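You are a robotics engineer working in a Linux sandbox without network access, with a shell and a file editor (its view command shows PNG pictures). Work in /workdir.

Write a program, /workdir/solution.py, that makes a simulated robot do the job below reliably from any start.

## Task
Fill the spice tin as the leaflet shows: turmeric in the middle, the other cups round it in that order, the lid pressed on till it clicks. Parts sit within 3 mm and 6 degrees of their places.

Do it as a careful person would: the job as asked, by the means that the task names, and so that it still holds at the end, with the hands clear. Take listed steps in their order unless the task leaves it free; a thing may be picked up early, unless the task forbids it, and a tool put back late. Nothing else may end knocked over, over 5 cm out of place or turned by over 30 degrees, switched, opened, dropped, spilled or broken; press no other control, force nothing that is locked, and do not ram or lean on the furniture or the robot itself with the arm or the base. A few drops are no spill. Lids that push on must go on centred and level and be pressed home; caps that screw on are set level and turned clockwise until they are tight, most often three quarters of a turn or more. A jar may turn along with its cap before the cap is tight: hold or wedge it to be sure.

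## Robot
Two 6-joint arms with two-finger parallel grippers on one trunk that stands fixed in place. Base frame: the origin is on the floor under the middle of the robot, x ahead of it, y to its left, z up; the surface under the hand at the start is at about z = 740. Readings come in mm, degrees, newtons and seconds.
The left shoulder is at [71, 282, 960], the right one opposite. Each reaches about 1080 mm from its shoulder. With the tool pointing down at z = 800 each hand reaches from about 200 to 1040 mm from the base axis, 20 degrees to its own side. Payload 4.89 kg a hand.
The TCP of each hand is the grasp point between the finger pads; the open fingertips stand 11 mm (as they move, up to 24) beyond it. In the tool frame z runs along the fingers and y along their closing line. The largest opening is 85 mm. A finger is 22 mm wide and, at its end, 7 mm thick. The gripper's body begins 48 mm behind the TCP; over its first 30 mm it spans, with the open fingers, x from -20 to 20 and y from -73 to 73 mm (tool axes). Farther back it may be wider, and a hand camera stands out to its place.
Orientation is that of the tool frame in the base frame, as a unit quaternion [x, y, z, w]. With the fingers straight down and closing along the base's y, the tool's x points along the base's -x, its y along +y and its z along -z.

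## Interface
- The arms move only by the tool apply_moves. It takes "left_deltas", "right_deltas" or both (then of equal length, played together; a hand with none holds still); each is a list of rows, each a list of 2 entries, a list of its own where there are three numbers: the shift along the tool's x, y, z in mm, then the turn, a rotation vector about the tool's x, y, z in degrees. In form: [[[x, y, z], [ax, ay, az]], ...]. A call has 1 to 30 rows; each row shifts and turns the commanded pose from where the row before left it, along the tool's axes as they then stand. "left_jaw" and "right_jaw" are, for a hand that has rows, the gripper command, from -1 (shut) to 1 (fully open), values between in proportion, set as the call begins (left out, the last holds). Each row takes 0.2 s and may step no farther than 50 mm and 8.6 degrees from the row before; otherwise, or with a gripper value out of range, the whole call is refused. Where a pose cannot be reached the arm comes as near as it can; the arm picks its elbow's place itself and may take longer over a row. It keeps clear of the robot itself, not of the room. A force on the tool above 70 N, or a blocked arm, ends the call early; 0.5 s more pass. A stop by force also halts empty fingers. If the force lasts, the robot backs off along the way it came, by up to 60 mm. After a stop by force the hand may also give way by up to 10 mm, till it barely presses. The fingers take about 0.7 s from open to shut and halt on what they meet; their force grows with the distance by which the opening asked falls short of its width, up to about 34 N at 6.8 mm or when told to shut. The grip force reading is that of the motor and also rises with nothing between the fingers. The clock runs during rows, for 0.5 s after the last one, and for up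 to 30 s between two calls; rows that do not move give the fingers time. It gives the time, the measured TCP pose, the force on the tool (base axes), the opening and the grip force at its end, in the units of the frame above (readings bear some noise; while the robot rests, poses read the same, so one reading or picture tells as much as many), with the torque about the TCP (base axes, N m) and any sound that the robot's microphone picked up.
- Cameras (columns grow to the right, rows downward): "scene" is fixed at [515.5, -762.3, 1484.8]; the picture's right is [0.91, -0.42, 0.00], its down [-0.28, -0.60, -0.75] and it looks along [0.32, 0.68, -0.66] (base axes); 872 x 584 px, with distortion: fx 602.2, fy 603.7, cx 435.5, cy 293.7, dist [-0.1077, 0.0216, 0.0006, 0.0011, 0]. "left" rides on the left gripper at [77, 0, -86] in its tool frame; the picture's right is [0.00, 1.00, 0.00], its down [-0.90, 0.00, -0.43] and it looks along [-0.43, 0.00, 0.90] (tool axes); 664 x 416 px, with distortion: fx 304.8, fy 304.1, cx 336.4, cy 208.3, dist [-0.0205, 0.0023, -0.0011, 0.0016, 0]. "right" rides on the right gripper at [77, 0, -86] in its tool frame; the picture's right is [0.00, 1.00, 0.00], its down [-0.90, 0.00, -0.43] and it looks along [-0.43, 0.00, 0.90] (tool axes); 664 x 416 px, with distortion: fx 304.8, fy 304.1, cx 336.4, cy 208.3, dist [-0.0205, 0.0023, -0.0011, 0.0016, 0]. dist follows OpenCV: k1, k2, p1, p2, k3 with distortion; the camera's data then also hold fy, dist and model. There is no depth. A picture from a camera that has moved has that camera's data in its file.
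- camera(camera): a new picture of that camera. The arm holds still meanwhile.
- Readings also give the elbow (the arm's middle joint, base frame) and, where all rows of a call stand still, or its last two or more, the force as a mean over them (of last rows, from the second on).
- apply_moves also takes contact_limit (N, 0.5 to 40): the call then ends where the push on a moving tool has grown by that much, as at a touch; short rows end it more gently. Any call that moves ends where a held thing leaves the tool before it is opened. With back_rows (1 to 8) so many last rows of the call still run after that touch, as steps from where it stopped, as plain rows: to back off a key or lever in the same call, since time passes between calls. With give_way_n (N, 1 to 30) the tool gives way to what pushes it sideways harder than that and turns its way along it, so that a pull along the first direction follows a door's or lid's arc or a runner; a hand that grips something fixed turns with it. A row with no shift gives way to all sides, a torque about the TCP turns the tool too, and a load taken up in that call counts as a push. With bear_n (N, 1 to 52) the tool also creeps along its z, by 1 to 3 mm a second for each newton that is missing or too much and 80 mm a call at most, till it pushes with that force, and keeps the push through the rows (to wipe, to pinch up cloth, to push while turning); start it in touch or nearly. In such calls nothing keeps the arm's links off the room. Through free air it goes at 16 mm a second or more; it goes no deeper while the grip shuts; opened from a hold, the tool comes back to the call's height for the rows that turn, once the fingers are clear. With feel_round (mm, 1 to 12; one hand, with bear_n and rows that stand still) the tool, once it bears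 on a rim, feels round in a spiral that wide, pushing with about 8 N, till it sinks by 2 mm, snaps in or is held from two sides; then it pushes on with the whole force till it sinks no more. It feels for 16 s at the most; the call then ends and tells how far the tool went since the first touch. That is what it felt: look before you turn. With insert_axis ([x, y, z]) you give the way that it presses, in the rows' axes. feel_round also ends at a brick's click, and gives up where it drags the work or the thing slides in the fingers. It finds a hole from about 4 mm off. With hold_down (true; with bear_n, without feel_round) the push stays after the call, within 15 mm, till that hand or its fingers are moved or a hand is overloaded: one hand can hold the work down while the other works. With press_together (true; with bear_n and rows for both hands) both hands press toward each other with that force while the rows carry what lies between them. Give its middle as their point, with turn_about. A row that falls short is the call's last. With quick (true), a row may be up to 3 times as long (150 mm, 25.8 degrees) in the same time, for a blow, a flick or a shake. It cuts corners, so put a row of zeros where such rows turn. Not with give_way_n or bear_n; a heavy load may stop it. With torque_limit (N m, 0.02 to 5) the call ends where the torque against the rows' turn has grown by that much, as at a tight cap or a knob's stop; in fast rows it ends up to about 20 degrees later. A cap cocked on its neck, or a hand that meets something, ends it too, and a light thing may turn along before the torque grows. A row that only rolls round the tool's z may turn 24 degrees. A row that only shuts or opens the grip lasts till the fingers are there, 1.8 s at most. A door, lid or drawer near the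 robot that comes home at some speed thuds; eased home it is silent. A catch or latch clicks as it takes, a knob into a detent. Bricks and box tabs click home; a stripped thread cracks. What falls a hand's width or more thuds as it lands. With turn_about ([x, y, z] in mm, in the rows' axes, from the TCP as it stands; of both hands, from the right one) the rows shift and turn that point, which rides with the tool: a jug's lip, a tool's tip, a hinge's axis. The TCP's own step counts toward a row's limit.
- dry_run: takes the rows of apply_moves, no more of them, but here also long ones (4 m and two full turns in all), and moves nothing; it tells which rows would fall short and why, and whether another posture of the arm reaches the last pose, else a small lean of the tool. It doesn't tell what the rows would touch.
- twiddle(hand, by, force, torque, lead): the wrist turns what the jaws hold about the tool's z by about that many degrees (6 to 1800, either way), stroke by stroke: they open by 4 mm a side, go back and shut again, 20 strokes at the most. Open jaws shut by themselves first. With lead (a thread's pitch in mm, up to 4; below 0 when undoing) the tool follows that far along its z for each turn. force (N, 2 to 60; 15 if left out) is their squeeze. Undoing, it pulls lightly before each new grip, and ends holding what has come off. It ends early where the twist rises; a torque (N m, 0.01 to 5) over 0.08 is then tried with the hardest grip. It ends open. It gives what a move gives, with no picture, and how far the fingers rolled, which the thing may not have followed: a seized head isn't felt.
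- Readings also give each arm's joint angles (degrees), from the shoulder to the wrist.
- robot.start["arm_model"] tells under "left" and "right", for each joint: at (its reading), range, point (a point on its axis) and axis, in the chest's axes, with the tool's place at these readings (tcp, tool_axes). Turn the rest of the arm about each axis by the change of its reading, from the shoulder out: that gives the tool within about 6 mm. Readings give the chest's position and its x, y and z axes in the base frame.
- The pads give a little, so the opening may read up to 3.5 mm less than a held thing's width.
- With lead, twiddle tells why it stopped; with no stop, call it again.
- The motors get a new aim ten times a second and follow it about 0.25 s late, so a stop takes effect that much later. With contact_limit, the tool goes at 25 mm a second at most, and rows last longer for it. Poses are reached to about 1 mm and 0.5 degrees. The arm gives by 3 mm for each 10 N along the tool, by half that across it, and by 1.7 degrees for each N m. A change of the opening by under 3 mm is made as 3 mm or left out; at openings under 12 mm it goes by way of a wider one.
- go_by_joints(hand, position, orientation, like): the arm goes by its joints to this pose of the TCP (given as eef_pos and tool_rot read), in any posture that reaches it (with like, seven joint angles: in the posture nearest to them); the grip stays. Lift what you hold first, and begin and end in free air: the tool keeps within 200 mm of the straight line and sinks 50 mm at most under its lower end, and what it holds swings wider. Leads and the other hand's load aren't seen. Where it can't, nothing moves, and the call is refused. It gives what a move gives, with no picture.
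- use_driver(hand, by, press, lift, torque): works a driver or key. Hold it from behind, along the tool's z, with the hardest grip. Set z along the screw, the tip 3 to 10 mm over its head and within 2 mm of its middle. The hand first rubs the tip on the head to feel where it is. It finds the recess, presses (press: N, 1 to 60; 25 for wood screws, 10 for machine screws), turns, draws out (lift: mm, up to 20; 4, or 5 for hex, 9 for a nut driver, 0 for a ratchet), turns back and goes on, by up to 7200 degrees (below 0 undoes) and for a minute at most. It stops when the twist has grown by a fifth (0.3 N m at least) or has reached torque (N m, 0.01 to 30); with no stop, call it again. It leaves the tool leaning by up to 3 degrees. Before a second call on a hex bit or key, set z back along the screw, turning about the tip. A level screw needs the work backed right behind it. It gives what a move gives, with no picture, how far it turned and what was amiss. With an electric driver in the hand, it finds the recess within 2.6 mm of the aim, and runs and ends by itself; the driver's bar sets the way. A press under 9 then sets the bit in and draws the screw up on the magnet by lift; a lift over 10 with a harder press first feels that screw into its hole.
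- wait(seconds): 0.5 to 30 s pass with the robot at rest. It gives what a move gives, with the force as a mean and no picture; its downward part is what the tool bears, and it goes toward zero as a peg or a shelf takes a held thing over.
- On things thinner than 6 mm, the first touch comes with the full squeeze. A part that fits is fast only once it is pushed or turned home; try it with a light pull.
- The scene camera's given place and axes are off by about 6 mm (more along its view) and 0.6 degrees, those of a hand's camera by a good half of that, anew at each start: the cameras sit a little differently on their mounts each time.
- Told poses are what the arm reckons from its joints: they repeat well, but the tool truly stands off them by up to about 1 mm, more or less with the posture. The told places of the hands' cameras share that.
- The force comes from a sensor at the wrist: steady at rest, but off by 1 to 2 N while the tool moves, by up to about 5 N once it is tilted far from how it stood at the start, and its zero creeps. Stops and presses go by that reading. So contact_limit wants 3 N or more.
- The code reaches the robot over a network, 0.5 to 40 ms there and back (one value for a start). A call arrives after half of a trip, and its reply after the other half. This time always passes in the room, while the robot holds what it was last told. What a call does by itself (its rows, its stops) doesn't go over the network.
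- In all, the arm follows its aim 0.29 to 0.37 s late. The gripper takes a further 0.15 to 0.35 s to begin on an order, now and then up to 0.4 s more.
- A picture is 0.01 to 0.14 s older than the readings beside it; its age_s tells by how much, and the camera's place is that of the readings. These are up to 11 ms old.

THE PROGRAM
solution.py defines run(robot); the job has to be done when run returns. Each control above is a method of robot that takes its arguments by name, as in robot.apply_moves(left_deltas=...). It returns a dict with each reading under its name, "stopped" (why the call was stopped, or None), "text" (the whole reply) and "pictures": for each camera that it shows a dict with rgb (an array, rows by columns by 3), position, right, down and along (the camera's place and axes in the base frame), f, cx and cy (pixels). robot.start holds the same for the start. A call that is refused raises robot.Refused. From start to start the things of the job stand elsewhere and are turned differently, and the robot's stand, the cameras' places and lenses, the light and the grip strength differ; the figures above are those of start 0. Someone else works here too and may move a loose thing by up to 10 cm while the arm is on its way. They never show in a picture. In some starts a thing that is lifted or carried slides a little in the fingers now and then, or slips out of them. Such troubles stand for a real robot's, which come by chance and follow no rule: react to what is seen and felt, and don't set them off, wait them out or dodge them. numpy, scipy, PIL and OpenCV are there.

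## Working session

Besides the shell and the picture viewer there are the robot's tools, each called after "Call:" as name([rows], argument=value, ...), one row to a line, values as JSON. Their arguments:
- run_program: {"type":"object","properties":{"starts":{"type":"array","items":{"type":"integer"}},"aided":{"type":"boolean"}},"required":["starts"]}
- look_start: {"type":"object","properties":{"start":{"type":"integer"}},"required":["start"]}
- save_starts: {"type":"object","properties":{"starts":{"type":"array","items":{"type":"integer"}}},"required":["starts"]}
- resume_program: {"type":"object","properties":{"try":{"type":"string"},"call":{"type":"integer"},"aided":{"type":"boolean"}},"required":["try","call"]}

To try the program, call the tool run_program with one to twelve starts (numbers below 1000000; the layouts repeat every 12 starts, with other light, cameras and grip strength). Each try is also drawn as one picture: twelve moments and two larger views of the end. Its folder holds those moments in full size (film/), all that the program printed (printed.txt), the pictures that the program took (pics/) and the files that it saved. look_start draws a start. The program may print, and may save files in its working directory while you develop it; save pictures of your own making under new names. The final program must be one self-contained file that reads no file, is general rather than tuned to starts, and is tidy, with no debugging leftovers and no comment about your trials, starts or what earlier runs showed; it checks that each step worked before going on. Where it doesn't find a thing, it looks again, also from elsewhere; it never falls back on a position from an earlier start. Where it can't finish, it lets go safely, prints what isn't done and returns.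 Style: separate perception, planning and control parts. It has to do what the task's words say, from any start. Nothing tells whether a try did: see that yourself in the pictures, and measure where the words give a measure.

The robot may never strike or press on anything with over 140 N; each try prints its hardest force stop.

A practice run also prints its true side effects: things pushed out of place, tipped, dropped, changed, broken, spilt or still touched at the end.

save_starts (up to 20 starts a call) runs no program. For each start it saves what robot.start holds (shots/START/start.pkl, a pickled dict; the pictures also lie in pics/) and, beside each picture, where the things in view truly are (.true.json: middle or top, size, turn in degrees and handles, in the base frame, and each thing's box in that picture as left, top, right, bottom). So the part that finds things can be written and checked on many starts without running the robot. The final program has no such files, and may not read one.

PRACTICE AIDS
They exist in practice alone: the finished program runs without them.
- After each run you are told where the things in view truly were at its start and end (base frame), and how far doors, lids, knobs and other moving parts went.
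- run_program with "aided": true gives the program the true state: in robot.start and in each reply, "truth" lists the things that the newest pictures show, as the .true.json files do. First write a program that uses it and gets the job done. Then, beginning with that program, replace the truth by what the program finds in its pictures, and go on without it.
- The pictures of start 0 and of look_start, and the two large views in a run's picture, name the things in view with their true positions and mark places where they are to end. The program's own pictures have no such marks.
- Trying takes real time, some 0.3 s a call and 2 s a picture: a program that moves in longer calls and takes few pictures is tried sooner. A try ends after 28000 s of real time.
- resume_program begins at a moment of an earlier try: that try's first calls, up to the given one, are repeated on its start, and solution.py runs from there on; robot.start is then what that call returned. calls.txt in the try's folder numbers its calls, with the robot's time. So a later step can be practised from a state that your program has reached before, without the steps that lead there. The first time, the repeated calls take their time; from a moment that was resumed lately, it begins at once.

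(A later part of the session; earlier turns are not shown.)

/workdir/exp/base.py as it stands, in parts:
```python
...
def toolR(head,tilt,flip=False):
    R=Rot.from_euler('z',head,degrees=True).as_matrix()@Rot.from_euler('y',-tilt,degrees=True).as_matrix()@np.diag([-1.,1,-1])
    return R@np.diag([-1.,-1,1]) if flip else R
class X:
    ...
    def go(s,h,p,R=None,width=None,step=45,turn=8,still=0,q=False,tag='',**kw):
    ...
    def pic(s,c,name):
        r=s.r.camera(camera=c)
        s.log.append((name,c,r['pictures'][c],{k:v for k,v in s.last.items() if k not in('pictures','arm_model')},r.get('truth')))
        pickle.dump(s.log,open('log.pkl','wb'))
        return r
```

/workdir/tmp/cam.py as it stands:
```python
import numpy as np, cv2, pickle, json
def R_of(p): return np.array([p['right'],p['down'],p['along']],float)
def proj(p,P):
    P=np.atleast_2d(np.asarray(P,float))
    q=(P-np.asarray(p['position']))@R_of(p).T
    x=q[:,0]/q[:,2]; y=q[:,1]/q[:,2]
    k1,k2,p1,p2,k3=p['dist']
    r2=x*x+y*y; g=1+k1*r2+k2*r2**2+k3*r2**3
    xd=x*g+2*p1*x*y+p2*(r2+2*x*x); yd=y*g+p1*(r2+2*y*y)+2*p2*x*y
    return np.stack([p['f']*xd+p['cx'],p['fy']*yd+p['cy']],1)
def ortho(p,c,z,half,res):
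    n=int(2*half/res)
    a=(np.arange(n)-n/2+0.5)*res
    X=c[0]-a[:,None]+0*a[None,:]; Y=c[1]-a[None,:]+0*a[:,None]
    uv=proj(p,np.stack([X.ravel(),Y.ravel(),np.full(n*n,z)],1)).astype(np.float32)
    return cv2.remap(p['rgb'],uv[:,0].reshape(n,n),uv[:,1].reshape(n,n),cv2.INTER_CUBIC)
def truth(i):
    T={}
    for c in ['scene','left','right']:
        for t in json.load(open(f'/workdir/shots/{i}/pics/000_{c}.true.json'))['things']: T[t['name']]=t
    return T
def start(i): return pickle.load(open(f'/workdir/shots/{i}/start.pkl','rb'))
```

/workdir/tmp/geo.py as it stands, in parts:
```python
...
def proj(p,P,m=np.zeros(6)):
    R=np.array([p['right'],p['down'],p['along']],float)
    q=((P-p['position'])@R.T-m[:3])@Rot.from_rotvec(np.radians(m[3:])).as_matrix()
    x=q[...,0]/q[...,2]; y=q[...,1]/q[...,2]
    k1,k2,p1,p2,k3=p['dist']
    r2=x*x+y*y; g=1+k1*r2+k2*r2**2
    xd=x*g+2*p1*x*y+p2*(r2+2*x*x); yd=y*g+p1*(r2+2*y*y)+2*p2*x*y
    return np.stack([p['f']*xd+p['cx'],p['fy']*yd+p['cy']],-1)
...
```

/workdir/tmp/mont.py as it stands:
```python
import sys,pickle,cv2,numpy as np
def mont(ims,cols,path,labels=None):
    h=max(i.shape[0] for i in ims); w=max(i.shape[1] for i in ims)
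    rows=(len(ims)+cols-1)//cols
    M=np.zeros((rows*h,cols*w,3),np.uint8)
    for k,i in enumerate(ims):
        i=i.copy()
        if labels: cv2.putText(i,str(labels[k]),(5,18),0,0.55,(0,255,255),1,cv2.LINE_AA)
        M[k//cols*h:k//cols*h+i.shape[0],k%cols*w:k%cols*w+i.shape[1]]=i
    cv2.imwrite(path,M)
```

```bash
cd /workdir; cat $(ls -d runs/* | tail -1)/printed.txt | cut -c1-260
```

```text
 l [690.8 250.7 850.2] e[-0.2 -0.3  0.2][0.   0.23 0.11] F=[-0.2, 0.1, 0.1] M=[-0.02, -0.03, 0.01] w=70.3 gf=0.0 
 l [690.6 251.  829.8] e[-0.4  0.  -0.2][-0.11  0.23  0.11] F=[-0.2, 0.2, -0.4] M=[-0.03, -0.05, 0.01] w=70.3 gf=0.0 
 l [691.1 250.9 809.5] e[ 0.1 -0.1 -0.5][-0.11  0.11  0.11] F=[-0.7, 0.0, -0.2] M=[0.0, -0.11, 0.02] w=70.3 gf=0.1 
 l [690.8 250.9 830. ] e[-0.2 -0.1  0. ][-0.11  0.11  0.11] F=[0.3, -0.2, -0.9] M=[0.04, 0.04, 0.0] w=70.3 gf=0.1 
 l [690.9 251.  850.2] e[-0.1  0.   0.2][-0.11  0.11  0.11] F=[-0.2, -0.3, -0.6] M=[0.04, -0.04, -0.01] w=70.3 gf=0.2 
 l [691.4 250.9 830. ] e[ 0.4 -0.1  0. ][-0.11  0.23  0.11] F=[0.1, -0.2, 0.2] M=[0.02, 0.0, 0.01] w=70.3 gf=0.1 
still l [691.6 250.9 830. ] e[ 0.6 -0.1  0. ][-0.11  0.11  0.11] F=[0.1, -0.4, 0.3] M=[0.05, 0.01, 0.01] w=70.3 gf=0.2 
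dx l [691.5 250.9 829.9] e[ 0.2 -0.1 -0.1][-0.11  0.11  0.11] F=[-0.1, -0.2, 0.3] M=[0.03, -0.02, 0.0] w=70.3 gf=0.0 
dx l [691.6 250.9 829.9] e[ 0.  -0.1 -0.1][-0.11  0.11  0.11] F=[-0.3, -0.5, 0.2] M=[0.06, -0.03, 0.0] w=70.3 gf=0.0 
dx l [691.6 250.9 830. ] e[-0.3 -0.1  0. ][-0.11  0.11  0.11] F=[0.0, -0.3, -0.1] M=[0.04, 0.0, -0.01] w=70.3 gf=0.1 
dx l [692.4 250.9 829.9] e[ 0.2 -0.1 -0.1][-0.11  0.11  0.11] F=[-0.1, -0.4, -0.4] M=[0.06, -0.03, -0.01] w=70.3 gf=0.1 
dx l [692.3 250.9 829.9] e[ 0.4 -0.1 -0.1][-0.11  0.11  0.11] F=[-0.4, -0.2, -0.5] M=[0.02, -0.06, -0.01] w=70.3 gf=0.1 
dx l [691.6 251.  829.9] e[ 0.   0.  -0.1][-0.11  0.11  0.11] F=[0.0, 0.0, -0.6] M=[0.0, -0.01, 0.0] w=70.3 gf=0.1 
dx l [691.6 251.  829.9] e[ 0.3  0.  -0.1][-0.11  0.11  0.11] F=[0.2, 0.1, -0.2] M=[-0.01, 0.03, 0.01] w=70.3 gf=0.1 
dx l [691.6 251.  829.9] e[ 0.6  0.  -0.1][-0.11  0.11  0.11] F=[0.3, 0.0, -0.5] M=[0.0, 0.04, 0.0] w=70.3 gf=0.0 
dy l [691.6 251.  829.9] e[ 0.6 -0.4 -0.1][-0.11  0.11  0.11] F=[0.1, 0.2, -0.5] M=[-0.02, 0.01, 0.0] w=70.3 gf=0.1 
dy l [691.4 252.  829.8] e[ 0.4  0.2 -0.2][-0.11  0.11  0.11] F=[0.9, 0.0, 0.1] M=[-0.01, 0.13, 0.0] w=70.3 gf=0.0 
dy l [691.4 252.  829.8] e[ 0.4 -0.2 -0.2][-0.11  0.11  0.11] F=[0.7, 0.1, -0.1] M=[-0.01, 0.1, 0.0] w=70.3 gf=0.1 
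dy l [691.4 252.  829.8] e[ 0.4  0.2 -0.2][-0.11  0.11  0.11] F=[0.6, 0.0, 0.0] M=[0.01, 0.08, -0.01] w=70.3 gf=0.1 
dy l [691.4 252.  829.8] e[ 0.4  0.6 -0.2][-0.11  0.11  0.11] F=[0.6, 0.0, -0.1] M=[0.01, 0.08, 0.0] w=70.3 gf=0.1 
dy l [691.4 251.  829.9] e[ 0.4  0.  -0.1][-0.11  0.11  0.11] F=[0.6, 0.2, -0.1] M=[-0.03, 0.08, 0.0] w=70.3 gf=0.1 
grip l [691.5 251.  764.7] e[ 0.5  0.  -0.3][0.   0.11 0.11] F=[-0.1, 0.5, 0.4] M=[-0.08, -0.01, 0.01] w=47.6 gf=40.2 
open l [691.5 251.  764.8] e[ 0.5  0.  -0.2][0.   0.11 0.11] F=[-0.4, 0.5, 0.2] M=[-0.07, -0.06, 0.01] w=60.5 gf=0.1 
grip l [691.3 251.1 794.7] e[ 0.3  0.1 -0.3][0.   0.11 0.11] F=[0.3, -0.3, -0.5] M=[0.03, 0.04, 0.0] w=47.6 gf=40.5 
open l [691.3 251.1 794.7] e[ 0.3  0.1 -0.3][0.   0.11 0.11] F=[-0.2, -0.1, -0.4] M=[0.01, -0.03, 0.0] w=60.5 gf=0.0 
grip l [691.3 251.3 784.1] e[0.3 0.3 0.1][0.   0.11 0.11] F=[0.1, -0.2, 0.4] M=[0.03, 0.01, 0.01] w=47.6 gf=40.7 
 l [691.2 251.2 850. ] e[0.2 0.2 0. ][0.   0.11 0.11] F=[-0.4, -0.6, -0.8] M=[0.08, -0.06, -0.02] w=47.6 gf=40.4 
weight l [691.2 251.1 849.7]  F=[-0.6, -0.5, -0.8] M=[0.07, -0.1, -0.02] w=47.6 gf=40.7 
 l [800.6   4.5 850. ] e[-0.4 -0.5  0. ][0.   0.11 0.11] F=[-0.3, -0.4, -0.8] M=[0.04, -0.06, 0.0] w=47.6 gf=40.3 
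 l [800.4   5.3 810.6] e[-0.6  0.3  0.6][0.   0.11 0.11] F=[-0.8, 0.5, -0.5] M=[-0.06, -0.12, 0.0] w=47.6 gf=40.1 
offset (0, 0)
 l [800.6   5.6 806.5] e[-0.4  0.6 -0.5][0.   0.11 0.11] F=[0.3, -1.0, -0.1] M=[0.15, 0.03, 0.01] w=47.6 gf=40.4 
ins l [800.5   5.3 789. ] e[-0.5  0.3  7. ][0.   0.11 0.11] F=[0.2, -0.1, 0.8] M=[0.01, 0.0, 0.01] w=47.6 gf=40.1 ["stopped in row 13 (left hand): the force on the tool changed by as much as was asked; the commanded pose now lies on the row's line, as far alon
   truth [('spice tin', [801.0, 5.0, 764.0], -88.0, 0, [740.0, 789.0]), ('turmeric cup', [801.0, 5.0, 764.0], -127.0, 0, [745.0, 783.0])]
offset (1, 0)
 l [801.6   5.3 806.8] e[-0.4  0.3 -0.2][0.   0.11 0.11] F=[0.3, -0.3, -1.0] M=[0.03, 0.03, 0.0] w=47.6 gf=40.4 
ins l [801.8   5.1 800.8] e[-0.2  0.1 18.8][0.   0.11 0.11] F=[-0.7, 0.6, 0.3] M=[-0.06, 0.0, 0.0] w=47.6 gf=40.3 ["stopped in row 6 (left hand): the force on the tool changed by as much as was asked; the commanded pose now lies on the row's line, as far along
   truth [('spice tin', [801.0, 5.0, 764.0], -88.0, 0, [740.0, 789.0]), ('turmeric cup', [802.0, 5.0, 776.0], -127.0, 0, [757.0, 795.0])]
offset (2, 0)
 l [802.8   4.9 807.2] e[-0.2 -0.1  0.2][0.   0.11 0.11] F=[0.2, -0.4, -0.4] M=[0.05, 0.02, 0.0] w=47.6 gf=40.6 
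ins l [802.6   4.9 801.8] e[-0.4 -0.1 19.8][0.   0.11 0.11] F=[-0.4, 0.6, 1.4] M=[-0.03, 0.05, 0.01] w=47.6 gf=40.4 ["stopped in row 5 (left hand): the force on the tool changed by as much as was asked; the commanded pose now lies on the row's line, as far alo
   truth [('spice tin', [801.0, 5.0, 764.0], -88.0, 0, [740.0, 789.0]), ('turmeric cup', [803.0, 5.0, 777.0], -127.0, 0, [758.0, 796.0])]
offset (3, 0)
 l [803.6   5.2 807.1] e[-0.4  0.2  0.1][0.   0.11 0.11] F=[-0.2, -0.5, 0.0] M=[0.06, -0.02, -0.01] w=47.6 gf=40.6 
ins l [803.1   5.  802.3] e[-0.9  0.  20.3][0.   0.11 0.11] F=[-0.5, -0.2, 1.2] M=[0.06, 0.04, 0.0] w=47.6 gf=40.1 ["stopped in row 5 (left hand): the force on the tool changed by as much as was asked; the commanded pose now lies on the row's line, as far alon
   truth [('spice tin', [801.0, 5.0, 764.0], -88.0, 0, [740.0, 789.0]), ('turmeric cup', [803.0, 5.0, 777.0], -126.0, 0, [758.0, 796.0])]
offset (0, -1.5)
 l [800.7   3.7 806.7] e[-0.3  0.2 -0.3][0.   0.11 0.11] F=[-0.6, -0.1, -1.0] M=[0.01, -0.08, 0.0] w=47.6 gf=39.8 
ins l [801.2   3.9 788.8] e[0.2 0.4 6.8][0.   0.11 0.11] F=[-0.5, -0.5, 0.7] M=[0.09, -0.1, 0.0] w=47.6 gf=39.9 ["stopped in row 13 (left hand): the force on the tool changed by as much as was asked; the commanded pose now lies on the row's line, as far along 
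   truth [('spice tin', [801.0, 5.0, 764.0], -88.0, 0, [740.0, 789.0]), ('turmeric cup', [801.0, 4.0, 764.0], -126.0, 0, [745.0, 783.0])]
offset (0, -3)
 l [801.2   1.9 806.6] e[ 0.2 -0.1 -0.4][0.   0.11 0.11] F=[-0.3, -0.7, -0.7] M=[0.1, -0.04, 0.0] w=47.6 gf=40.2 
ins l [801.2   2.  802.2] e[ 0.2  0.  20.2][0.   0.11 0.11] F=[-0.5, 0.5, 0.6] M=[0.08, -0.05, 0.0] w=47.6 gf=40.1 ["stopped in row 5 (left hand): the force on the tool changed by as much as was asked; the commanded pose now lies on the row's line, as far alon
   truth [('spice tin', [801.0, 5.0, 764.0], -88.0, 0, [740.0, 789.0]), ('turmeric cup', [801.0, 2.0, 777.0], -126.0, 0, [758.0, 796.0])]
 l [801.4   5.1 807.3] e[0.4 0.1 0.3][0.   0.11 0.11] F=[0.3, -0.3, -0.7] M=[0.04, 0.02, 0.0] w=47.6 gf=40.2 
ins l [800.8   4.8 788.7] e[-0.2 -0.2  6.7][0.   0.11 0.11] F=[-0.4, -0.2, 1.0] M=[0.03, -0.07, 0.01] w=47.6 gf=40.3 ["stopped in row 12 (left hand): the force on the tool changed by as much as was asked; the commanded pose now lies on the row's line, as far a
 l [800.8   4.8 788.7] e[-0.2 -0.2  0. ][0.   0.11 0.11] F=[0.2, 0.1, 0.5] M=[-0.01, 0.01, 0.01] w=54.2 gf=0.1 
 l [800.7   4.8 850.5] e[-0.3 -0.2  0.5][0.   0.11 0.11] F=[0.7, -0.7, -0.4] M=[0.1, 0.09, -0.01] w=54.2 gf=0.0 
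   truth [('spice tin', [801.0, 5.0, 764.0], -88.0, 0, [740.0, 789.0]), ('turmeric cup', [801.0, 5.0, 764.0], -126.0, 0, [745.0, 783.0])]
 r [ 907.  -330.6  829.4] e[ 0.   0.4 -0.6][0.11 0.11 0.  ] F=[0.1, -0.2, -0.2] M=[0.04, 0.01, -0.01] w=60.5 gf=0.0 
 r [ 906.7 -330.6  781.2] e[-0.3  0.4  0.2][ 0.   -0.11  0.  ] F=[0.0, -0.2, 0.6] M=[0.02, 0.01, 0.0] w=60.5 gf=0.0 
knob r [ 906.5 -330.6  781. ] e[-0.5  0.4  0. ][0. 0. 0.] F=[-0.6, -0.1, 0.4] M=[-0.12, 0.06, -0.07] w=27.6 gf=40.6 
 r [ 906.4 -330.7  869. ] e[-0.6  0.3 -1. ][0. 0. 0.] F=[-0.2, -0.3, -2.6] M=[0.03, -0.03, -0.03] w=27.6 gf=40.7 
weight r [ 906.4 -330.7  869.7]  F=[-0.3, -0.1, -2.8] M=[0.01, -0.05, -0.01] w=27.6 gf=40.1 
 r [801.1   5.  869.8] e[ 0.1  0.  -0.2][0. 0. 0.] F=[-0.4, -0.3, -2.5] M=[0.04, -0.05, 0.01] w=27.6 gf=41.2 
 r [800.8   5.2 838.2] e[-0.2  0.2  0.2][ 0.   -0.11  0.  ] F=[-0.4, -0.4, -1.3] M=[0.07, -0.06, -0.01] w=27.6 gf=40.5 
press r [801.1   5.3 832.8] e[ 0.1  0.3 -0.2][ 0.   -0.11  0.  ] F=[-0.2, -0.2, -1.8] M=[0.03, -0.03, -0.01] w=27.6 gf=40.7 
press r [800.9   5.3 831.3] e[-0.1  0.3 -0.2][ 0.   -0.11  0.  ] F=[-0.1, -0.2, -1.5] M=[0.01, 0.0, -0.01] w=27.6 gf=41.1 
press r [800.9   5.4 829.9] e[-0.1  0.4 -0.1][0. 0. 0.] F=[0.3, 0.6, -1.7] M=[-0.08, 0.04, 0.0] w=27.6 gf=40.3 
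press r [801.1   5.3 828.1] e[ 0.1  0.3 -0.4][0. 0. 0.] F=[0.2, 0.0, -1.4] M=[0.0, 0.04, 0.0] w=27.6 gf=40.6 
press r [801.    5.2 826.7] e[ 0.   0.2 -0.3][0. 0. 0.] F=[0.0, -0.3, -1.7] M=[0.04, -0.01, -0.01] w=27.6 gf=41.0 
press r [800.9   5.  825.5] e[-0.1  0.   0. ][0. 0. 0.] F=[-0.3, -0.5, -1.8] M=[0.08, -0.05, 0.0] w=27.6 gf=41.3 
press r [801.3   5.2 823.8] e[ 0.3  0.2 -0.2][0. 0. 0.] F=[0.4, -0.2, -1.5] M=[0.03, 0.05, 0.0] w=27.6 gf=41.3 
press r [801.2   5.  822.2] e[ 0.2  0.  -0.3][0. 0. 0.] F=[-1.1, -0.3, -1.5] M=[-0.03, -0.03, 0.0] w=27.6 gf=41.0 
press r [801.    5.  821.1] e[0.  0.  0.1][ 0.   -0.11  0.  ] F=[-0.9, 0.1, -0.5] M=[-0.06, -0.05, 0.02] w=27.6 gf=40.1 
press r [801.    4.9 821.1] e[ 0.  -0.1  1.6][ 0.   -0.11  0.  ] F=[-0.2, 0.3, 2.6] M=[-0.07, 0.0, 0.01] w=27.6 gf=40.2 
press r [801.    4.9 821. ] e[ 0.  -0.1  3. ][ 0.   -0.11  0.  ] F=[-0.8, -0.1, 4.3] M=[-0.03, -0.04, -0.01] w=27.6 gf=40.4 
press r [801.1   5.  821. ] e[0.1 0.  4.5][ 0.   -0.11  0.  ] F=[-1.7, -0.1, 7.8] M=[-0.11, -0.01, 0.01] w=27.6 gf=41.4 
press r [801.1   5.  821. ] e[0.1 0.  6. ][ 0.   -0.23  0.  ] F=[-1.8, -0.6, 9.9] M=[-0.08, 0.06, 0.0] w=27.6 gf=40.6 
press r [801.2   5.  820.9] e[0.2 0.  7.4][ 0.   -0.23  0.  ] F=[-3.2, -1.4, 13.3] M=[-0.05, 0.01, 0.01] w=27.6 gf=40.7 
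press r [801.2   5.1 820.9] e[0.2 0.1 8.9][ 0.   -0.23  0.  ] F=[-3.6, -1.4, 15.0] M=[-0.09, 0.05, 0.01] w=27.6 gf=40.2 
press r [800.9   5.  819.9] e[-0.1  0.   9.4][ 0.   -0.23  0.  ] F=[-6.2, -2.7, 17.0] M=[-0.09, 0.13, 0.03] w=27.6 gf=40.7 ['heard: snap']
   truth [('spice tin', [801.0, 5.0, 764.0], -88.0, 0, [740.0, 789.0]), ('spice tin lid', [801.0, 5.0, 796.0], -76.0, 0, [779.0, 813.0])]
 r [801.    4.9 819.9] e[ 0.1 -0.1  0. ][0.   0.11 0.  ] F=[0.2, 0.0, 0.2] M=[0.01, 0.03, -0.01] w=50.4 gf=0.0 
 r [801.4   4.9 899.4] e[ 0.4 -0.1 -0.6][0.   0.11 0.  ] F=[0.1, -0.4, -0.3] M=[0.06, 0.01, 0.0] w=50.4 gf=0.0 
   truth [('spice tin', [801.0, 5.0, 764.0], -88.0, 0, [740.0, 789.0]), ('spice tin lid', [801.0, 5.0, 796.0], -76.0, 0, [779.0, 813.0])]
```

```bash
cd /workdir
python3 -c "
import sys; sys.path.insert(0,'tmp')
from mont import *
L=pickle.load(open('runs/004_start1/log.pkl','rb'))
H=[l for l in L if l[0] in('held','hover850','hover810','ins(3, 0)','released','knob','lid870','lid838','done')]
mont([l[2]['rgb'][:,:,::-1] for l in H],3,'tmp/a.png',[l[0] for l in H])
print([t for l in L for t in l[4] if t['name']=='leaflet'][:1])
"
```

```text
[{'name': 'leaflet', 'centre': [1165.0, 7.0, 873.0], 'size': [420.0, 193.0, 265.0], 'yaw': -88.0, 'tilt': 0, 'foot_top_z': [740.0, 1005.0]}]
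```

View /workdir/tmp/a.png

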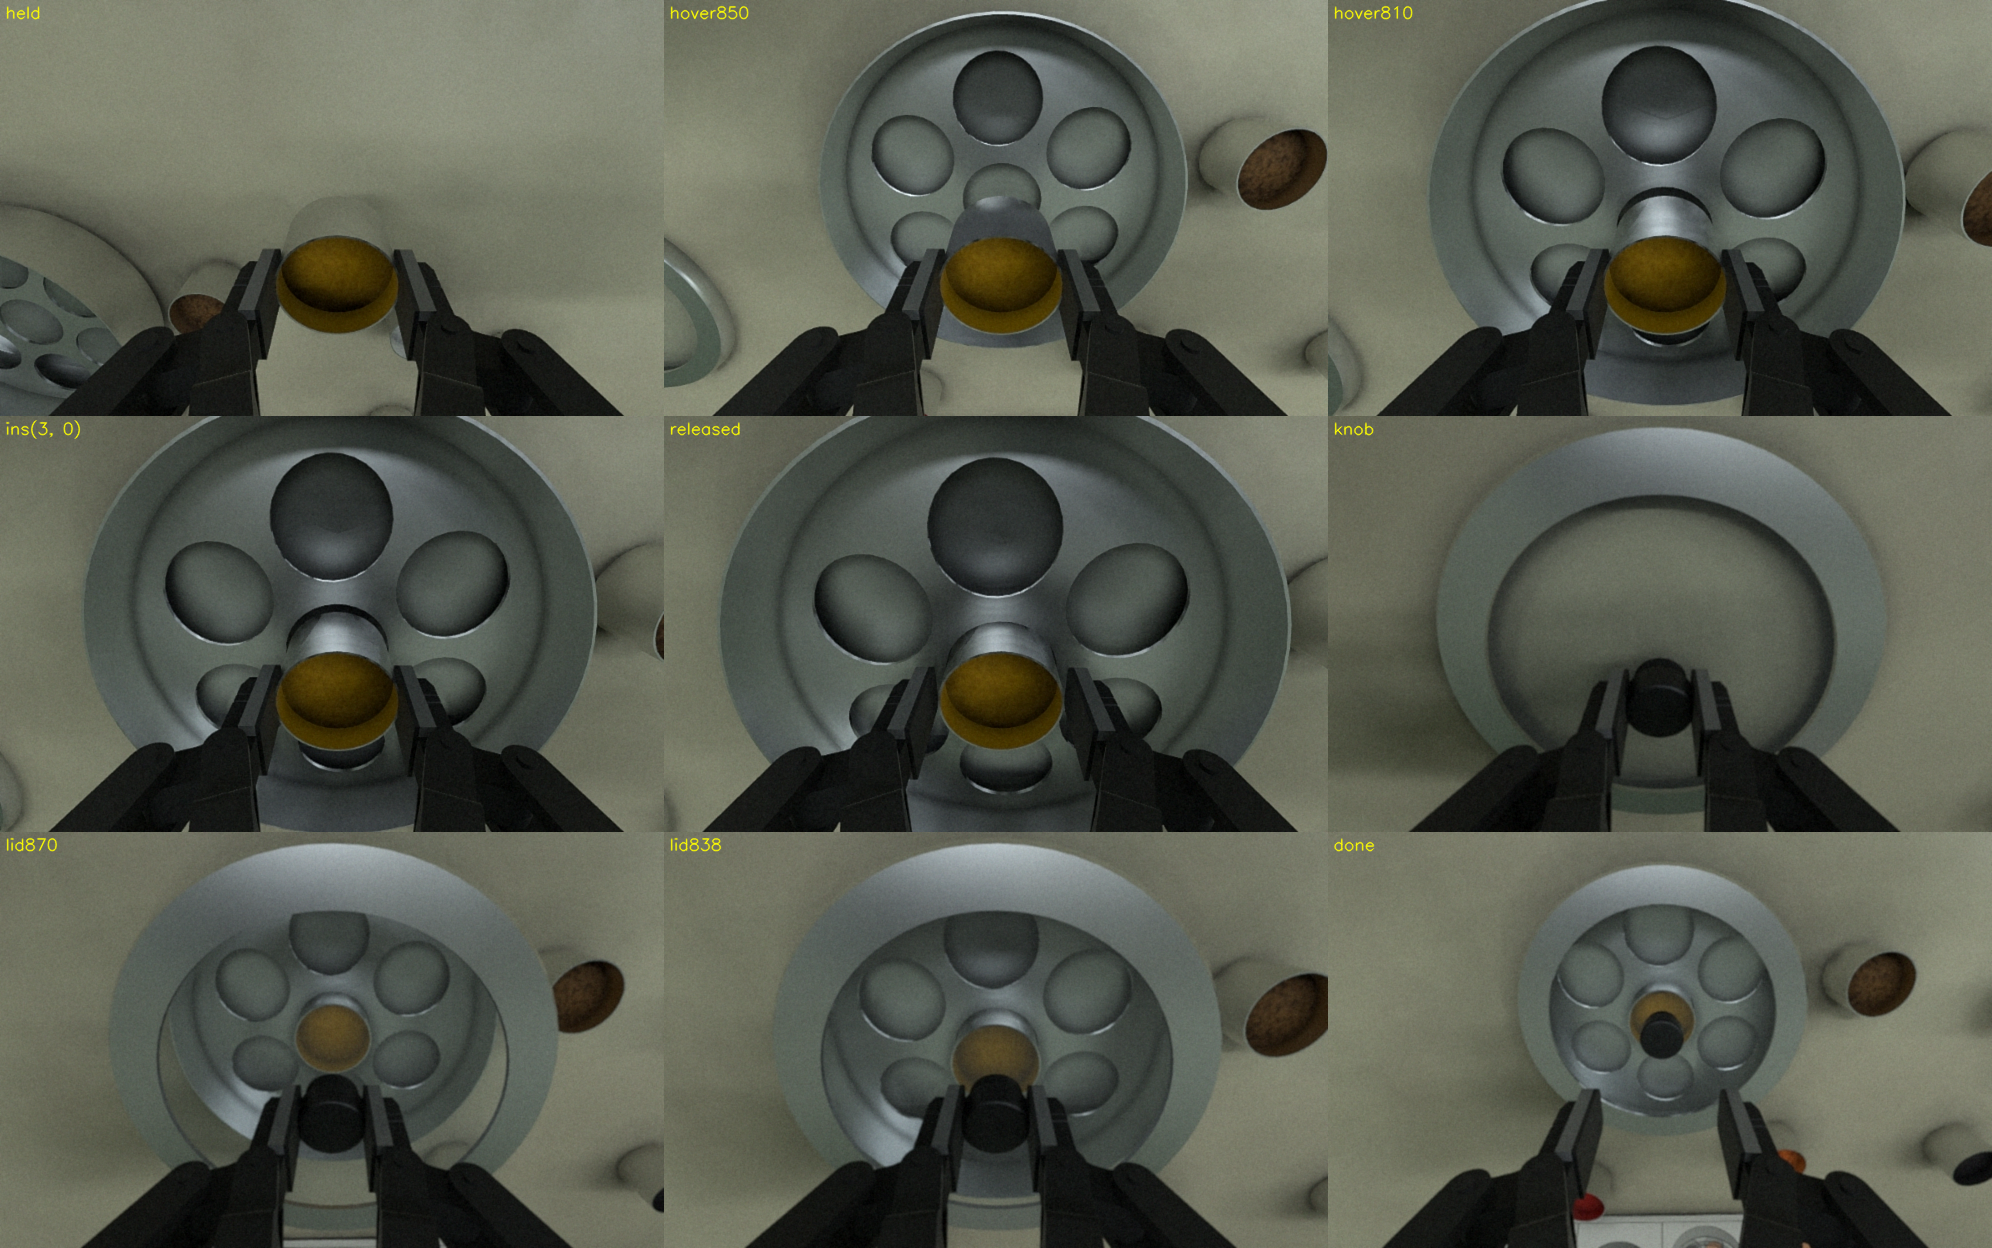

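```bash
cd /workdir; cat > exp/e3.py <<'EOF'
def run(robot):
    x=X(robot)
    x.go('left',[620,150,950],toolR(0,0),width=48)
    x.go('right',[620,-150,1030],toolR(90,64.4))
    x.go('right',[620,0,1040]); x.pic('right','side')
    x.go('left',[620,150,950],toolR(90,0)); x.pic('right','front')
    x.go('left',[620,150,950],toolR(90,0),width=70,still=3); x.pic('right','front70')
    x.go('left',[620,150,950],toolR(-90,0),width=48)
    x.go('right',[620,70,980]); x.pic('right','close')
    x.go('right',[620,-100,1040])
    x.go('left',[430,470,960],toolR(0,0))
    x.go('right',[430,-470,960],toolR(0,0))
    for h in('left','right'): print(x.last[h+'_joint angles'])
    for p,R in(([800,300,900],toolR(160,0)),([900,300,870],toolR(150,-40)),([1020,250,870],toolR(150,-40))):
        x.go('left',p,R); print(x.last['left_joint angles'],x.last['left_elbow'])
    x.pic('left','flip'); x.pic('scene','flip')
EOF
cat exp/base.py exp/e3.py > solution.py
```

```text
(no output)
```

Call:
run_program(starts=[1], aided=true)

```text
start 1: the program ran to its end; ended at 35 s after 19 calls; force stops 0; side effects: none; picture: runs/005_start1/film.png
truly, at the start (base frame, mm): spice tin middle [801.0, 5.0, 764.0], turned -88.0 degrees; turmeric cup middle [691.0, 251.0, 759.0], turned -127.0 degrees; chilli cup middle [1008.0, -78.0, 759.0], turned -99.0 degrees; salt cup middle [792.0, 313.0, 759.0], turned 48.0 degrees; mustard cup middle [954.0, 308.0, 759.0], turned 172.0 degrees; lentil cup middle [950.0, 117.0, 759.0], turned -64.0 degrees; fennel cup middle [849.0, 400.0, 759.0], turned -162.0 degrees; cumin cup middle [775.0, 157.0, 759.0], turned 166.0 degrees; spice tin lid middle [907.0, -331.0, 757.0], turned -75.0 degrees
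truly, at the end (base frame, mm): spice tin middle [801.0, 5.0, 764.0], turned -88.0 degrees; turmeric cup middle [691.0, 251.0, 759.0], turned -127.0 degrees; chilli cup middle [1008.0, -78.0, 759.0], turned -99.0 degrees; salt cup middle [792.0, 313.0, 759.0], turned 48.0 degrees; mustard cup middle [954.0, 308.0, 759.0], turned 172.0 degrees; lentil cup middle [950.0, 117.0, 759.0], turned -64.0 degrees; cumin cup middle [775.0, 157.0, 759.0], turned 166.0 degrees; spice tin lid middle [907.0, -331.0, 757.0], turned -75.0 degrees; leaflet middle [1165.0, 7.0, 873.0], turned -88.0 degrees
 l [619.8 149.9 950. ] e[-0.2 -0.1  0. ][0.11 0.11 0.11] F=[0.2, 0.2, -0.5] M=[-0.04, 0.04, 0.01] w=48.3 gf=0.0 
 r [ 620.6 -149.8 1029.8] e[ 0.6  0.2 -0.2][ 0.06  0.09 -0.14] F=[-0.3, -0.6, 1.6] M=[-0.22, -0.01, -0.08] w=85.0 gf=0.0 
 r [ 619.8    0.  1040.7] e[-0.2  0.   0.7][-0.17  0.09 -0.14] F=[0.4, -1.1, 1.1] M=[-0.12, 0.02, 0.02] w=85.0 gf=0.0 
 l [619.8 150.1 950.2] e[-0.2  0.1  0.2][0.   0.16 0.08] F=[0.2, 0.0, 0.3] M=[0.0, 0.02, 0.0] w=48.3 gf=0.1 
 l [619.8 150.1 950.3] e[-0.2  0.1  0.3][0.   0.16 0.08] F=[0.0, -0.1, 0.1] M=[0.02, 0.01, 0.01] w=70.3 gf=0.0 
 l [620.1 149.9 949.8] e[ 0.1 -0.1 -0.2][-0.16 -0.   -0.16] F=[-0.1, -0.7, -0.4] M=[0.1, -0.02, 0.0] w=48.3 gf=0.1 
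 r [620.   69.7 979.9] e[ 0.  -0.3 -0.1][-0.05  0.2  -0.16] F=[0.4, -0.6, 1.3] M=[-0.17, 0.04, 0.01] w=85.0 gf=0.2 
 r [ 619.7  -99.4 1039.8] e[-0.3  0.6 -0.2][ 0.06  0.04 -0.36] F=[0.1, -0.4, 1.0] M=[-0.15, 0.03, -0.02] w=85.0 gf=0.0 
 l [430.4 470.7 958.9] e[ 0.4  0.7 -1.1][ 0.   -0.11 -0.11] F=[0.2, -0.3, -0.5] M=[0.06, 0.04, 0.0] w=48.3 gf=0.1 
 r [ 430.5 -470.2  960. ] e[ 0.5 -0.2  0. ][0.11 0.   0.23] F=[0.0, 0.0, -0.3] M=[0.0, 0.0, -0.01] w=85.0 gf=0.1 
[-28.7, -14.1, 0.0, 130.0, 116.0, 90.1, -28.8]
[-28.8, -14.2, 0.0, 129.9, 115.7, 89.9, -29.0]
 l [800.2 299.8 898.4] e[ 0.2 -0.2 -1.6][ 0.    0.   -0.15] F=[-0.3, -0.2, 0.2] M=[0.03, -0.06, 0.0] w=48.3 gf=0.2 
[-1.1, 40.0, 0.0, 71.7, 111.7, 90.0, 158.8] [334.0, 417.9, 1284.9]
 l [900.9 300.3 869.2] e[ 0.9  0.3 -0.8][ 0.1   0.14 -0.31] F=[-0.3, -0.5, -1.1] M=[0.02, -0.15, 0.0] w=48.3 gf=0.2 
[-7.5, 46.9, 0.0, 82.8, 163.1, 66.9, 149.2] [368.0, 454.0, 1250.0]
 l [1020.3  250.3  869.8] e[ 0.3  0.3 -0.2][-0.04  0.18 -0.25] F=[0.8, -0.5, -1.2] M=[0.04, -0.03, -0.04] w=48.3 gf=0.0 
[-3.0, 62.9, 0.0, 50.4, 148.3, 69.4, 153.3] [437.9, 432.9, 1153.0]
```

```bash
cd /workdir; cat > tmp/grip.py <<'EOF'
import sys,glob; sys.path.insert(0,'tmp')
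from geo import *; from mont import mont
L=pickle.load(open(sorted(glob.glob('runs/*'))[-1]+'/log.pkl','rb'))
ims=[]
m=np.array([3.1,-4.2,-2.5,0,0,-.1])
for name,c,p,st,_ in L[:4]:
    if name=='front70': continue
    t=np.array(st['left_eef_pos']); half=120 if name!='close' else 60; n=600; res=2*half/n
    zc=70 if name!='close' else 15
    a=(np.arange(n)-n/2)*res
    yoff=0 if name!='close' else -11
    P=np.stack([t[0]+a[None,:]+0*a[:,None],np.full((n,n),t[1]+yoff),t[2]+zc-a[:,None]+0*a[None,:]],-1)
    u=proj(p,P,m).astype(np.float32)
    im=cv2.remap(p['rgb'][:,:,::-1],u[...,0],u[...,1],cv2.INTER_CUBIC)
    im=(255*(im/255.)**0.55).astype(np.uint8).copy()
    st_=20 if name!='close' else 10
    for k in range(-200,201,st_):
        i=int(n/2+k/res); j=int(n/2+(zc-k)/res)
        cv2.putText(im,str(k),(i-10,n-4),0,.35,(0,255,255),1); cv2.putText(im,str(k),(0,j+4),0,.35,(0,255,255),1)
        for k2 in range(-200,201,st_): cv2.circle(im,(i,int(n/2+(zc-k2)/res)),1,(0,0,255),-1)
    ims.append(im)
mont(ims,3,'tmp/a.png')
EOF
python3 tmp/grip.py; tail -9 $(ls -d runs/* | tail -1)/printed.txt | cut -c1-200
```

```text
 r [ 430.5 -470.2  960. ] e[ 0.5 -0.2  0. ][0.11 0.   0.23] F=[0.0, 0.0, -0.3] M=[0.0, 0.0, -0.01] w=85.0 gf=0.1 
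[-28.7, -14.1, 0.0, 130.0, 116.0, 90.1, -28.8]
[-28.8, -14.2, 0.0, 129.9, 115.7, 89.9, -29.0]
 l [800.2 299.8 898.4] e[ 0.2 -0.2 -1.6][ 0.    0.   -0.15] F=[-0.3, -0.2, 0.2] M=[0.03, -0.06, 0.0] w=48.3 gf=0.2 
[-1.1, 40.0, 0.0, 71.7, 111.7, 90.0, 158.8] [334.0, 417.9, 1284.9]
 l [900.9 300.3 869.2] e[ 0.9  0.3 -0.8][ 0.1   0.14 -0.31] F=[-0.3, -0.5, -1.1] M=[0.02, -0.15, 0.0] w=48.3 gf=0.2 
[-7.5, 46.9, 0.0, 82.8, 163.1, 66.9, 149.2] [368.0, 454.0, 1250.0]
 l [1020.3  250.3  869.8] e[ 0.3  0.3 -0.2][-0.04  0.18 -0.25] F=[0.8, -0.5, -1.2] M=[0.04, -0.03, -0.04] w=48.3 gf=0.0 
[-3.0, 62.9, 0.0, 50.4, 148.3, 69.4, 153.3] [437.9, 432.9, 1153.0]
```

View /workdir/tmp/a.png

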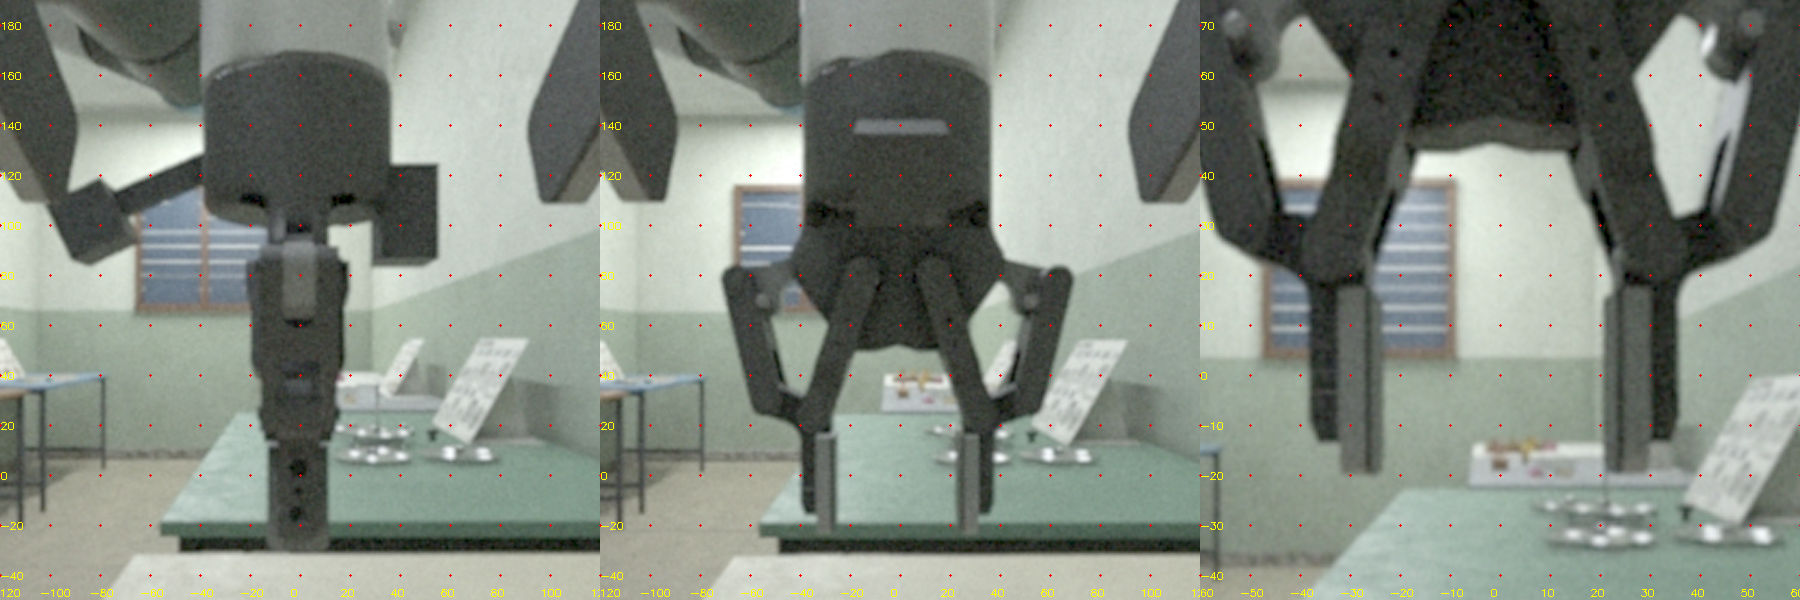

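```bash
cd /workdir
mkdir -p src; cat > src/a_head.py <<'EOF'
"""Fill the spice tin as its leaflet shows and press the lid on till it clicks.

Lengths are in mm, angles in degrees and places in the base frame, unless a name says otherwise.
"""
import itertools
from dataclasses import dataclass, field, replace

import cv2
import numpy as np
from scipy.optimize import least_squares, linear_sum_assignment
from scipy.spatial.transform import Rotation

# ======================================================================================
# The job and its parts
# ======================================================================================

# The leaflet's order: the middle seat first, then clockwise from the far side of the tin.
SPICES = ("turmeric", "chilli", "salt", "mustard", "lentil", "fennel", "cumin")

TABLE_Z = 740.0
CUP_RADIUS, CUP_MOUTH, CUP_HEIGHT = 24.0, 23.0, 38.0
TIN_RADIUS, TIN_MOUTH, TIN_HEIGHT = 98.0, 97.0, 49.0
TIN_FLOOR, TRAY_HEIGHT, WELL_RADIUS, WELL_PITCH = 5.0, 18.5, 24.5, 60.0
LID_RADIUS, LID_HEIGHT, LID_RING_HEIGHT, PANE_RADIUS, KNOB_RADIUS = 101.5, 34.0, 12.0, 78.0, 14.0
LID_SEAT = 40.0  # height of the lid's lower edge when it lies on the tin

UP = np.array([0.0, 0.0, 1.0])


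class Trouble(Exception):
    """A step didn't work; the message says what was seen or felt."""


def unit(degrees):
    """The level unit vector(s) with this bearing."""
    angle = np.radians(degrees)
    return np.stack([np.cos(angle), np.sin(angle)], axis=-1)


def bearing(vector):
    return np.degrees(np.arctan2(vector[..., 1], vector[..., 0]))


def wrap(degrees, period=360.0):
    return (degrees + period / 2) % period - period / 2


def distance(a, b):
    return float(np.linalg.norm(np.subtract(a, b)))


def above(xy, height):
    """The point at this height over the table."""
    return np.array([xy[0], xy[1], TABLE_Z + height])


def rotation(vector):
    return Rotation.from_rotvec(vector, degrees=True).as_matrix()


def turn_between(a, b):
    """The rotation vector, in the axes of a, that takes a to b."""
    return Rotation.from_matrix(a.T @ b).as_rotvec(degrees=True)


@dataclass(frozen=True)
class Tin:
    xy: np.ndarray
    yaw: float  # bearing of the first seat of the ring

    def seat(self, spice):
        index = SPICES.index(spice)
        return self.xy + (WELL_PITCH * unit(self.yaw - 60.0 * (index - 1)) if index else 0.0)


def finger_reach(width):
    """How far the fingertips stand beyond the TCP at this opening."""
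    return float(np.interp(width, [0, 20, 30, 48, 60, 85], [23.5, 23.8, 23.0, 20.8, 18.5, 10.5]))


def hand_blocks(width):
    """The hand as blocks in the tool frame, each from a lower to an upper face of four corners."""
    tip, half = finger_reach(width), width / 2

    def face(x0, x1, y0, y1, z):
        return [[x0, y0, z], [x1, y0, z], [x1, y1, z], [x0, y1, z]]

    finger = np.array([
        [face(-11, 11, half, half + 7.5, tip), face(-11, 11, half, half + 7.5, tip - 38)],
        [face(-7, 7, half + 7, half + 14, tip - 5), face(-13, 13, half, half + 35, tip - 46)],
        [face(-20, 20, half, half + 35, tip - 42), face(-20, 20, 0, 73, -90)],
    ])
    body = np.array([
        [face(-20, 20, -25, 25, -48), face(-38, 38, -42, 42, -100)],
        [face(-40, 40, -40, 40, -100), face(-45, 45, -45, 45, -290)],
        [face(-58, -30, -20, 20, -82), face(-58, -30, -20, 20, -126)],
        [face(66, 100, -16, 16, -82), face(66, 106, -16, 16, -122)],
    ])
    return np.concatenate([finger, finger * [1, -1, 1], body])


EOF
cat > tmp/t1.py <<'EOF'
import sys; sys.path.insert(0,'tmp')
from cam import *
np.set_printoptions(precision=2,suppress=True,linewidth=160)
F={}
for i in range(20):
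    s=start(i);T=truth(i)
    p=s['pictures']['scene']
    tab=np.median(ortho(p,[820,50],740,250,4).reshape(-1,3),0)
    out=[]
    for n,t in T.items():
        if 'cup' not in n: continue
        im=ortho(p,t['centre'],778,45,1.5).astype(np.float32)
        g=np.sum([cv2.Sobel(cv2.GaussianBlur(im[...,c],(0,0),1),cv2.CV_32F,1,0)**2+cv2.Sobel(cv2.GaussianBlur(im[...,c],(0,0),1),cv2.CV_32F,0,1)**2 for c in range(3)],0)**.5
        k=np.zeros((35,35),np.float32); cv2.circle(k,(17,17),15,1,1)
        sc=cv2.filter2D(np.minimum(g,40),-1,k)[16:44,16:44]; a,b=np.unravel_index(sc.argmax(),sc.shape); a+=16;b+=16
        c=np.median(im[a-7:a+8,b-7:b+8].reshape(-1,3),0)/tab
        F.setdefault(n,[]).append(c)
    print(i,tab,end='; ')
print()
for n,v in F.items():
    v=np.array(v); l=np.log(v+.08)
    f=np.stack([l[:,0]-l[:,1],l[:,1]-l[:,2],l.mean(1)],1)
    print(n,np.median(v,0),np.median(f,0),np.percentile(f,[10,90],axis=0).T.ravel())
EOF
python3 tmp/t1.py
```

```text
0 [127. 125. 107.]; 1 [128. 123. 102.]; 2 [153. 149. 124.]; 3 [123. 123. 105.]; 4 [146. 151. 133.]; 5 [131. 130. 105.]; 6 [155. 150. 127.]; 7 [138. 126. 104.]; 8 [119. 120. 109.]; 9 [134. 137. 121.]; 10 [130. 133. 120.]; 11 [161. 154. 129.]; 12 [129. 126. 110.]; 13 [152. 136. 110.]; 14 [180. 178. 152.]; 15 [125. 118.  93.]; 16 [136. 137. 118.]; 17 [149. 144. 124.]; 18 [136. 132. 109.]; 19 [133. 129. 110.]; 
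turmeric cup [0.97 0.71 0.1 ] [ 0.28  1.49 -0.64] [ 0.27  0.29  1.4   1.61 -0.76 -0.57]
chilli cup [0.7  0.17 0.17] [ 1.12  0.   -1.  ] [ 1.1   1.17 -0.01  0.02 -1.1  -0.93]
salt cup [0.99 1.02 1.16] [-0.03 -0.12  0.13] [-0.04 -0.01 -0.13 -0.11  0.06  0.22]
mustard cup [0.18 0.17 0.2 ] [ 0.03 -0.11 -1.33] [ 0.01  0.04 -0.13 -0.09 -1.46 -1.25]
lentil cup [0.92 0.44 0.22] [ 0.65  0.55 -0.62] [ 0.63  0.66  0.52  0.6  -0.67 -0.56]
fennel cup [0.48 0.61 0.29] [-0.22  0.63 -0.65] [-0.23 -0.2   0.61  0.66 -0.73 -0.57]
cumin cup [0.47 0.35 0.24] [ 0.25  0.28 -0.86] [ 0.25  0.27  0.25  0.29 -0.92 -0.78]
```

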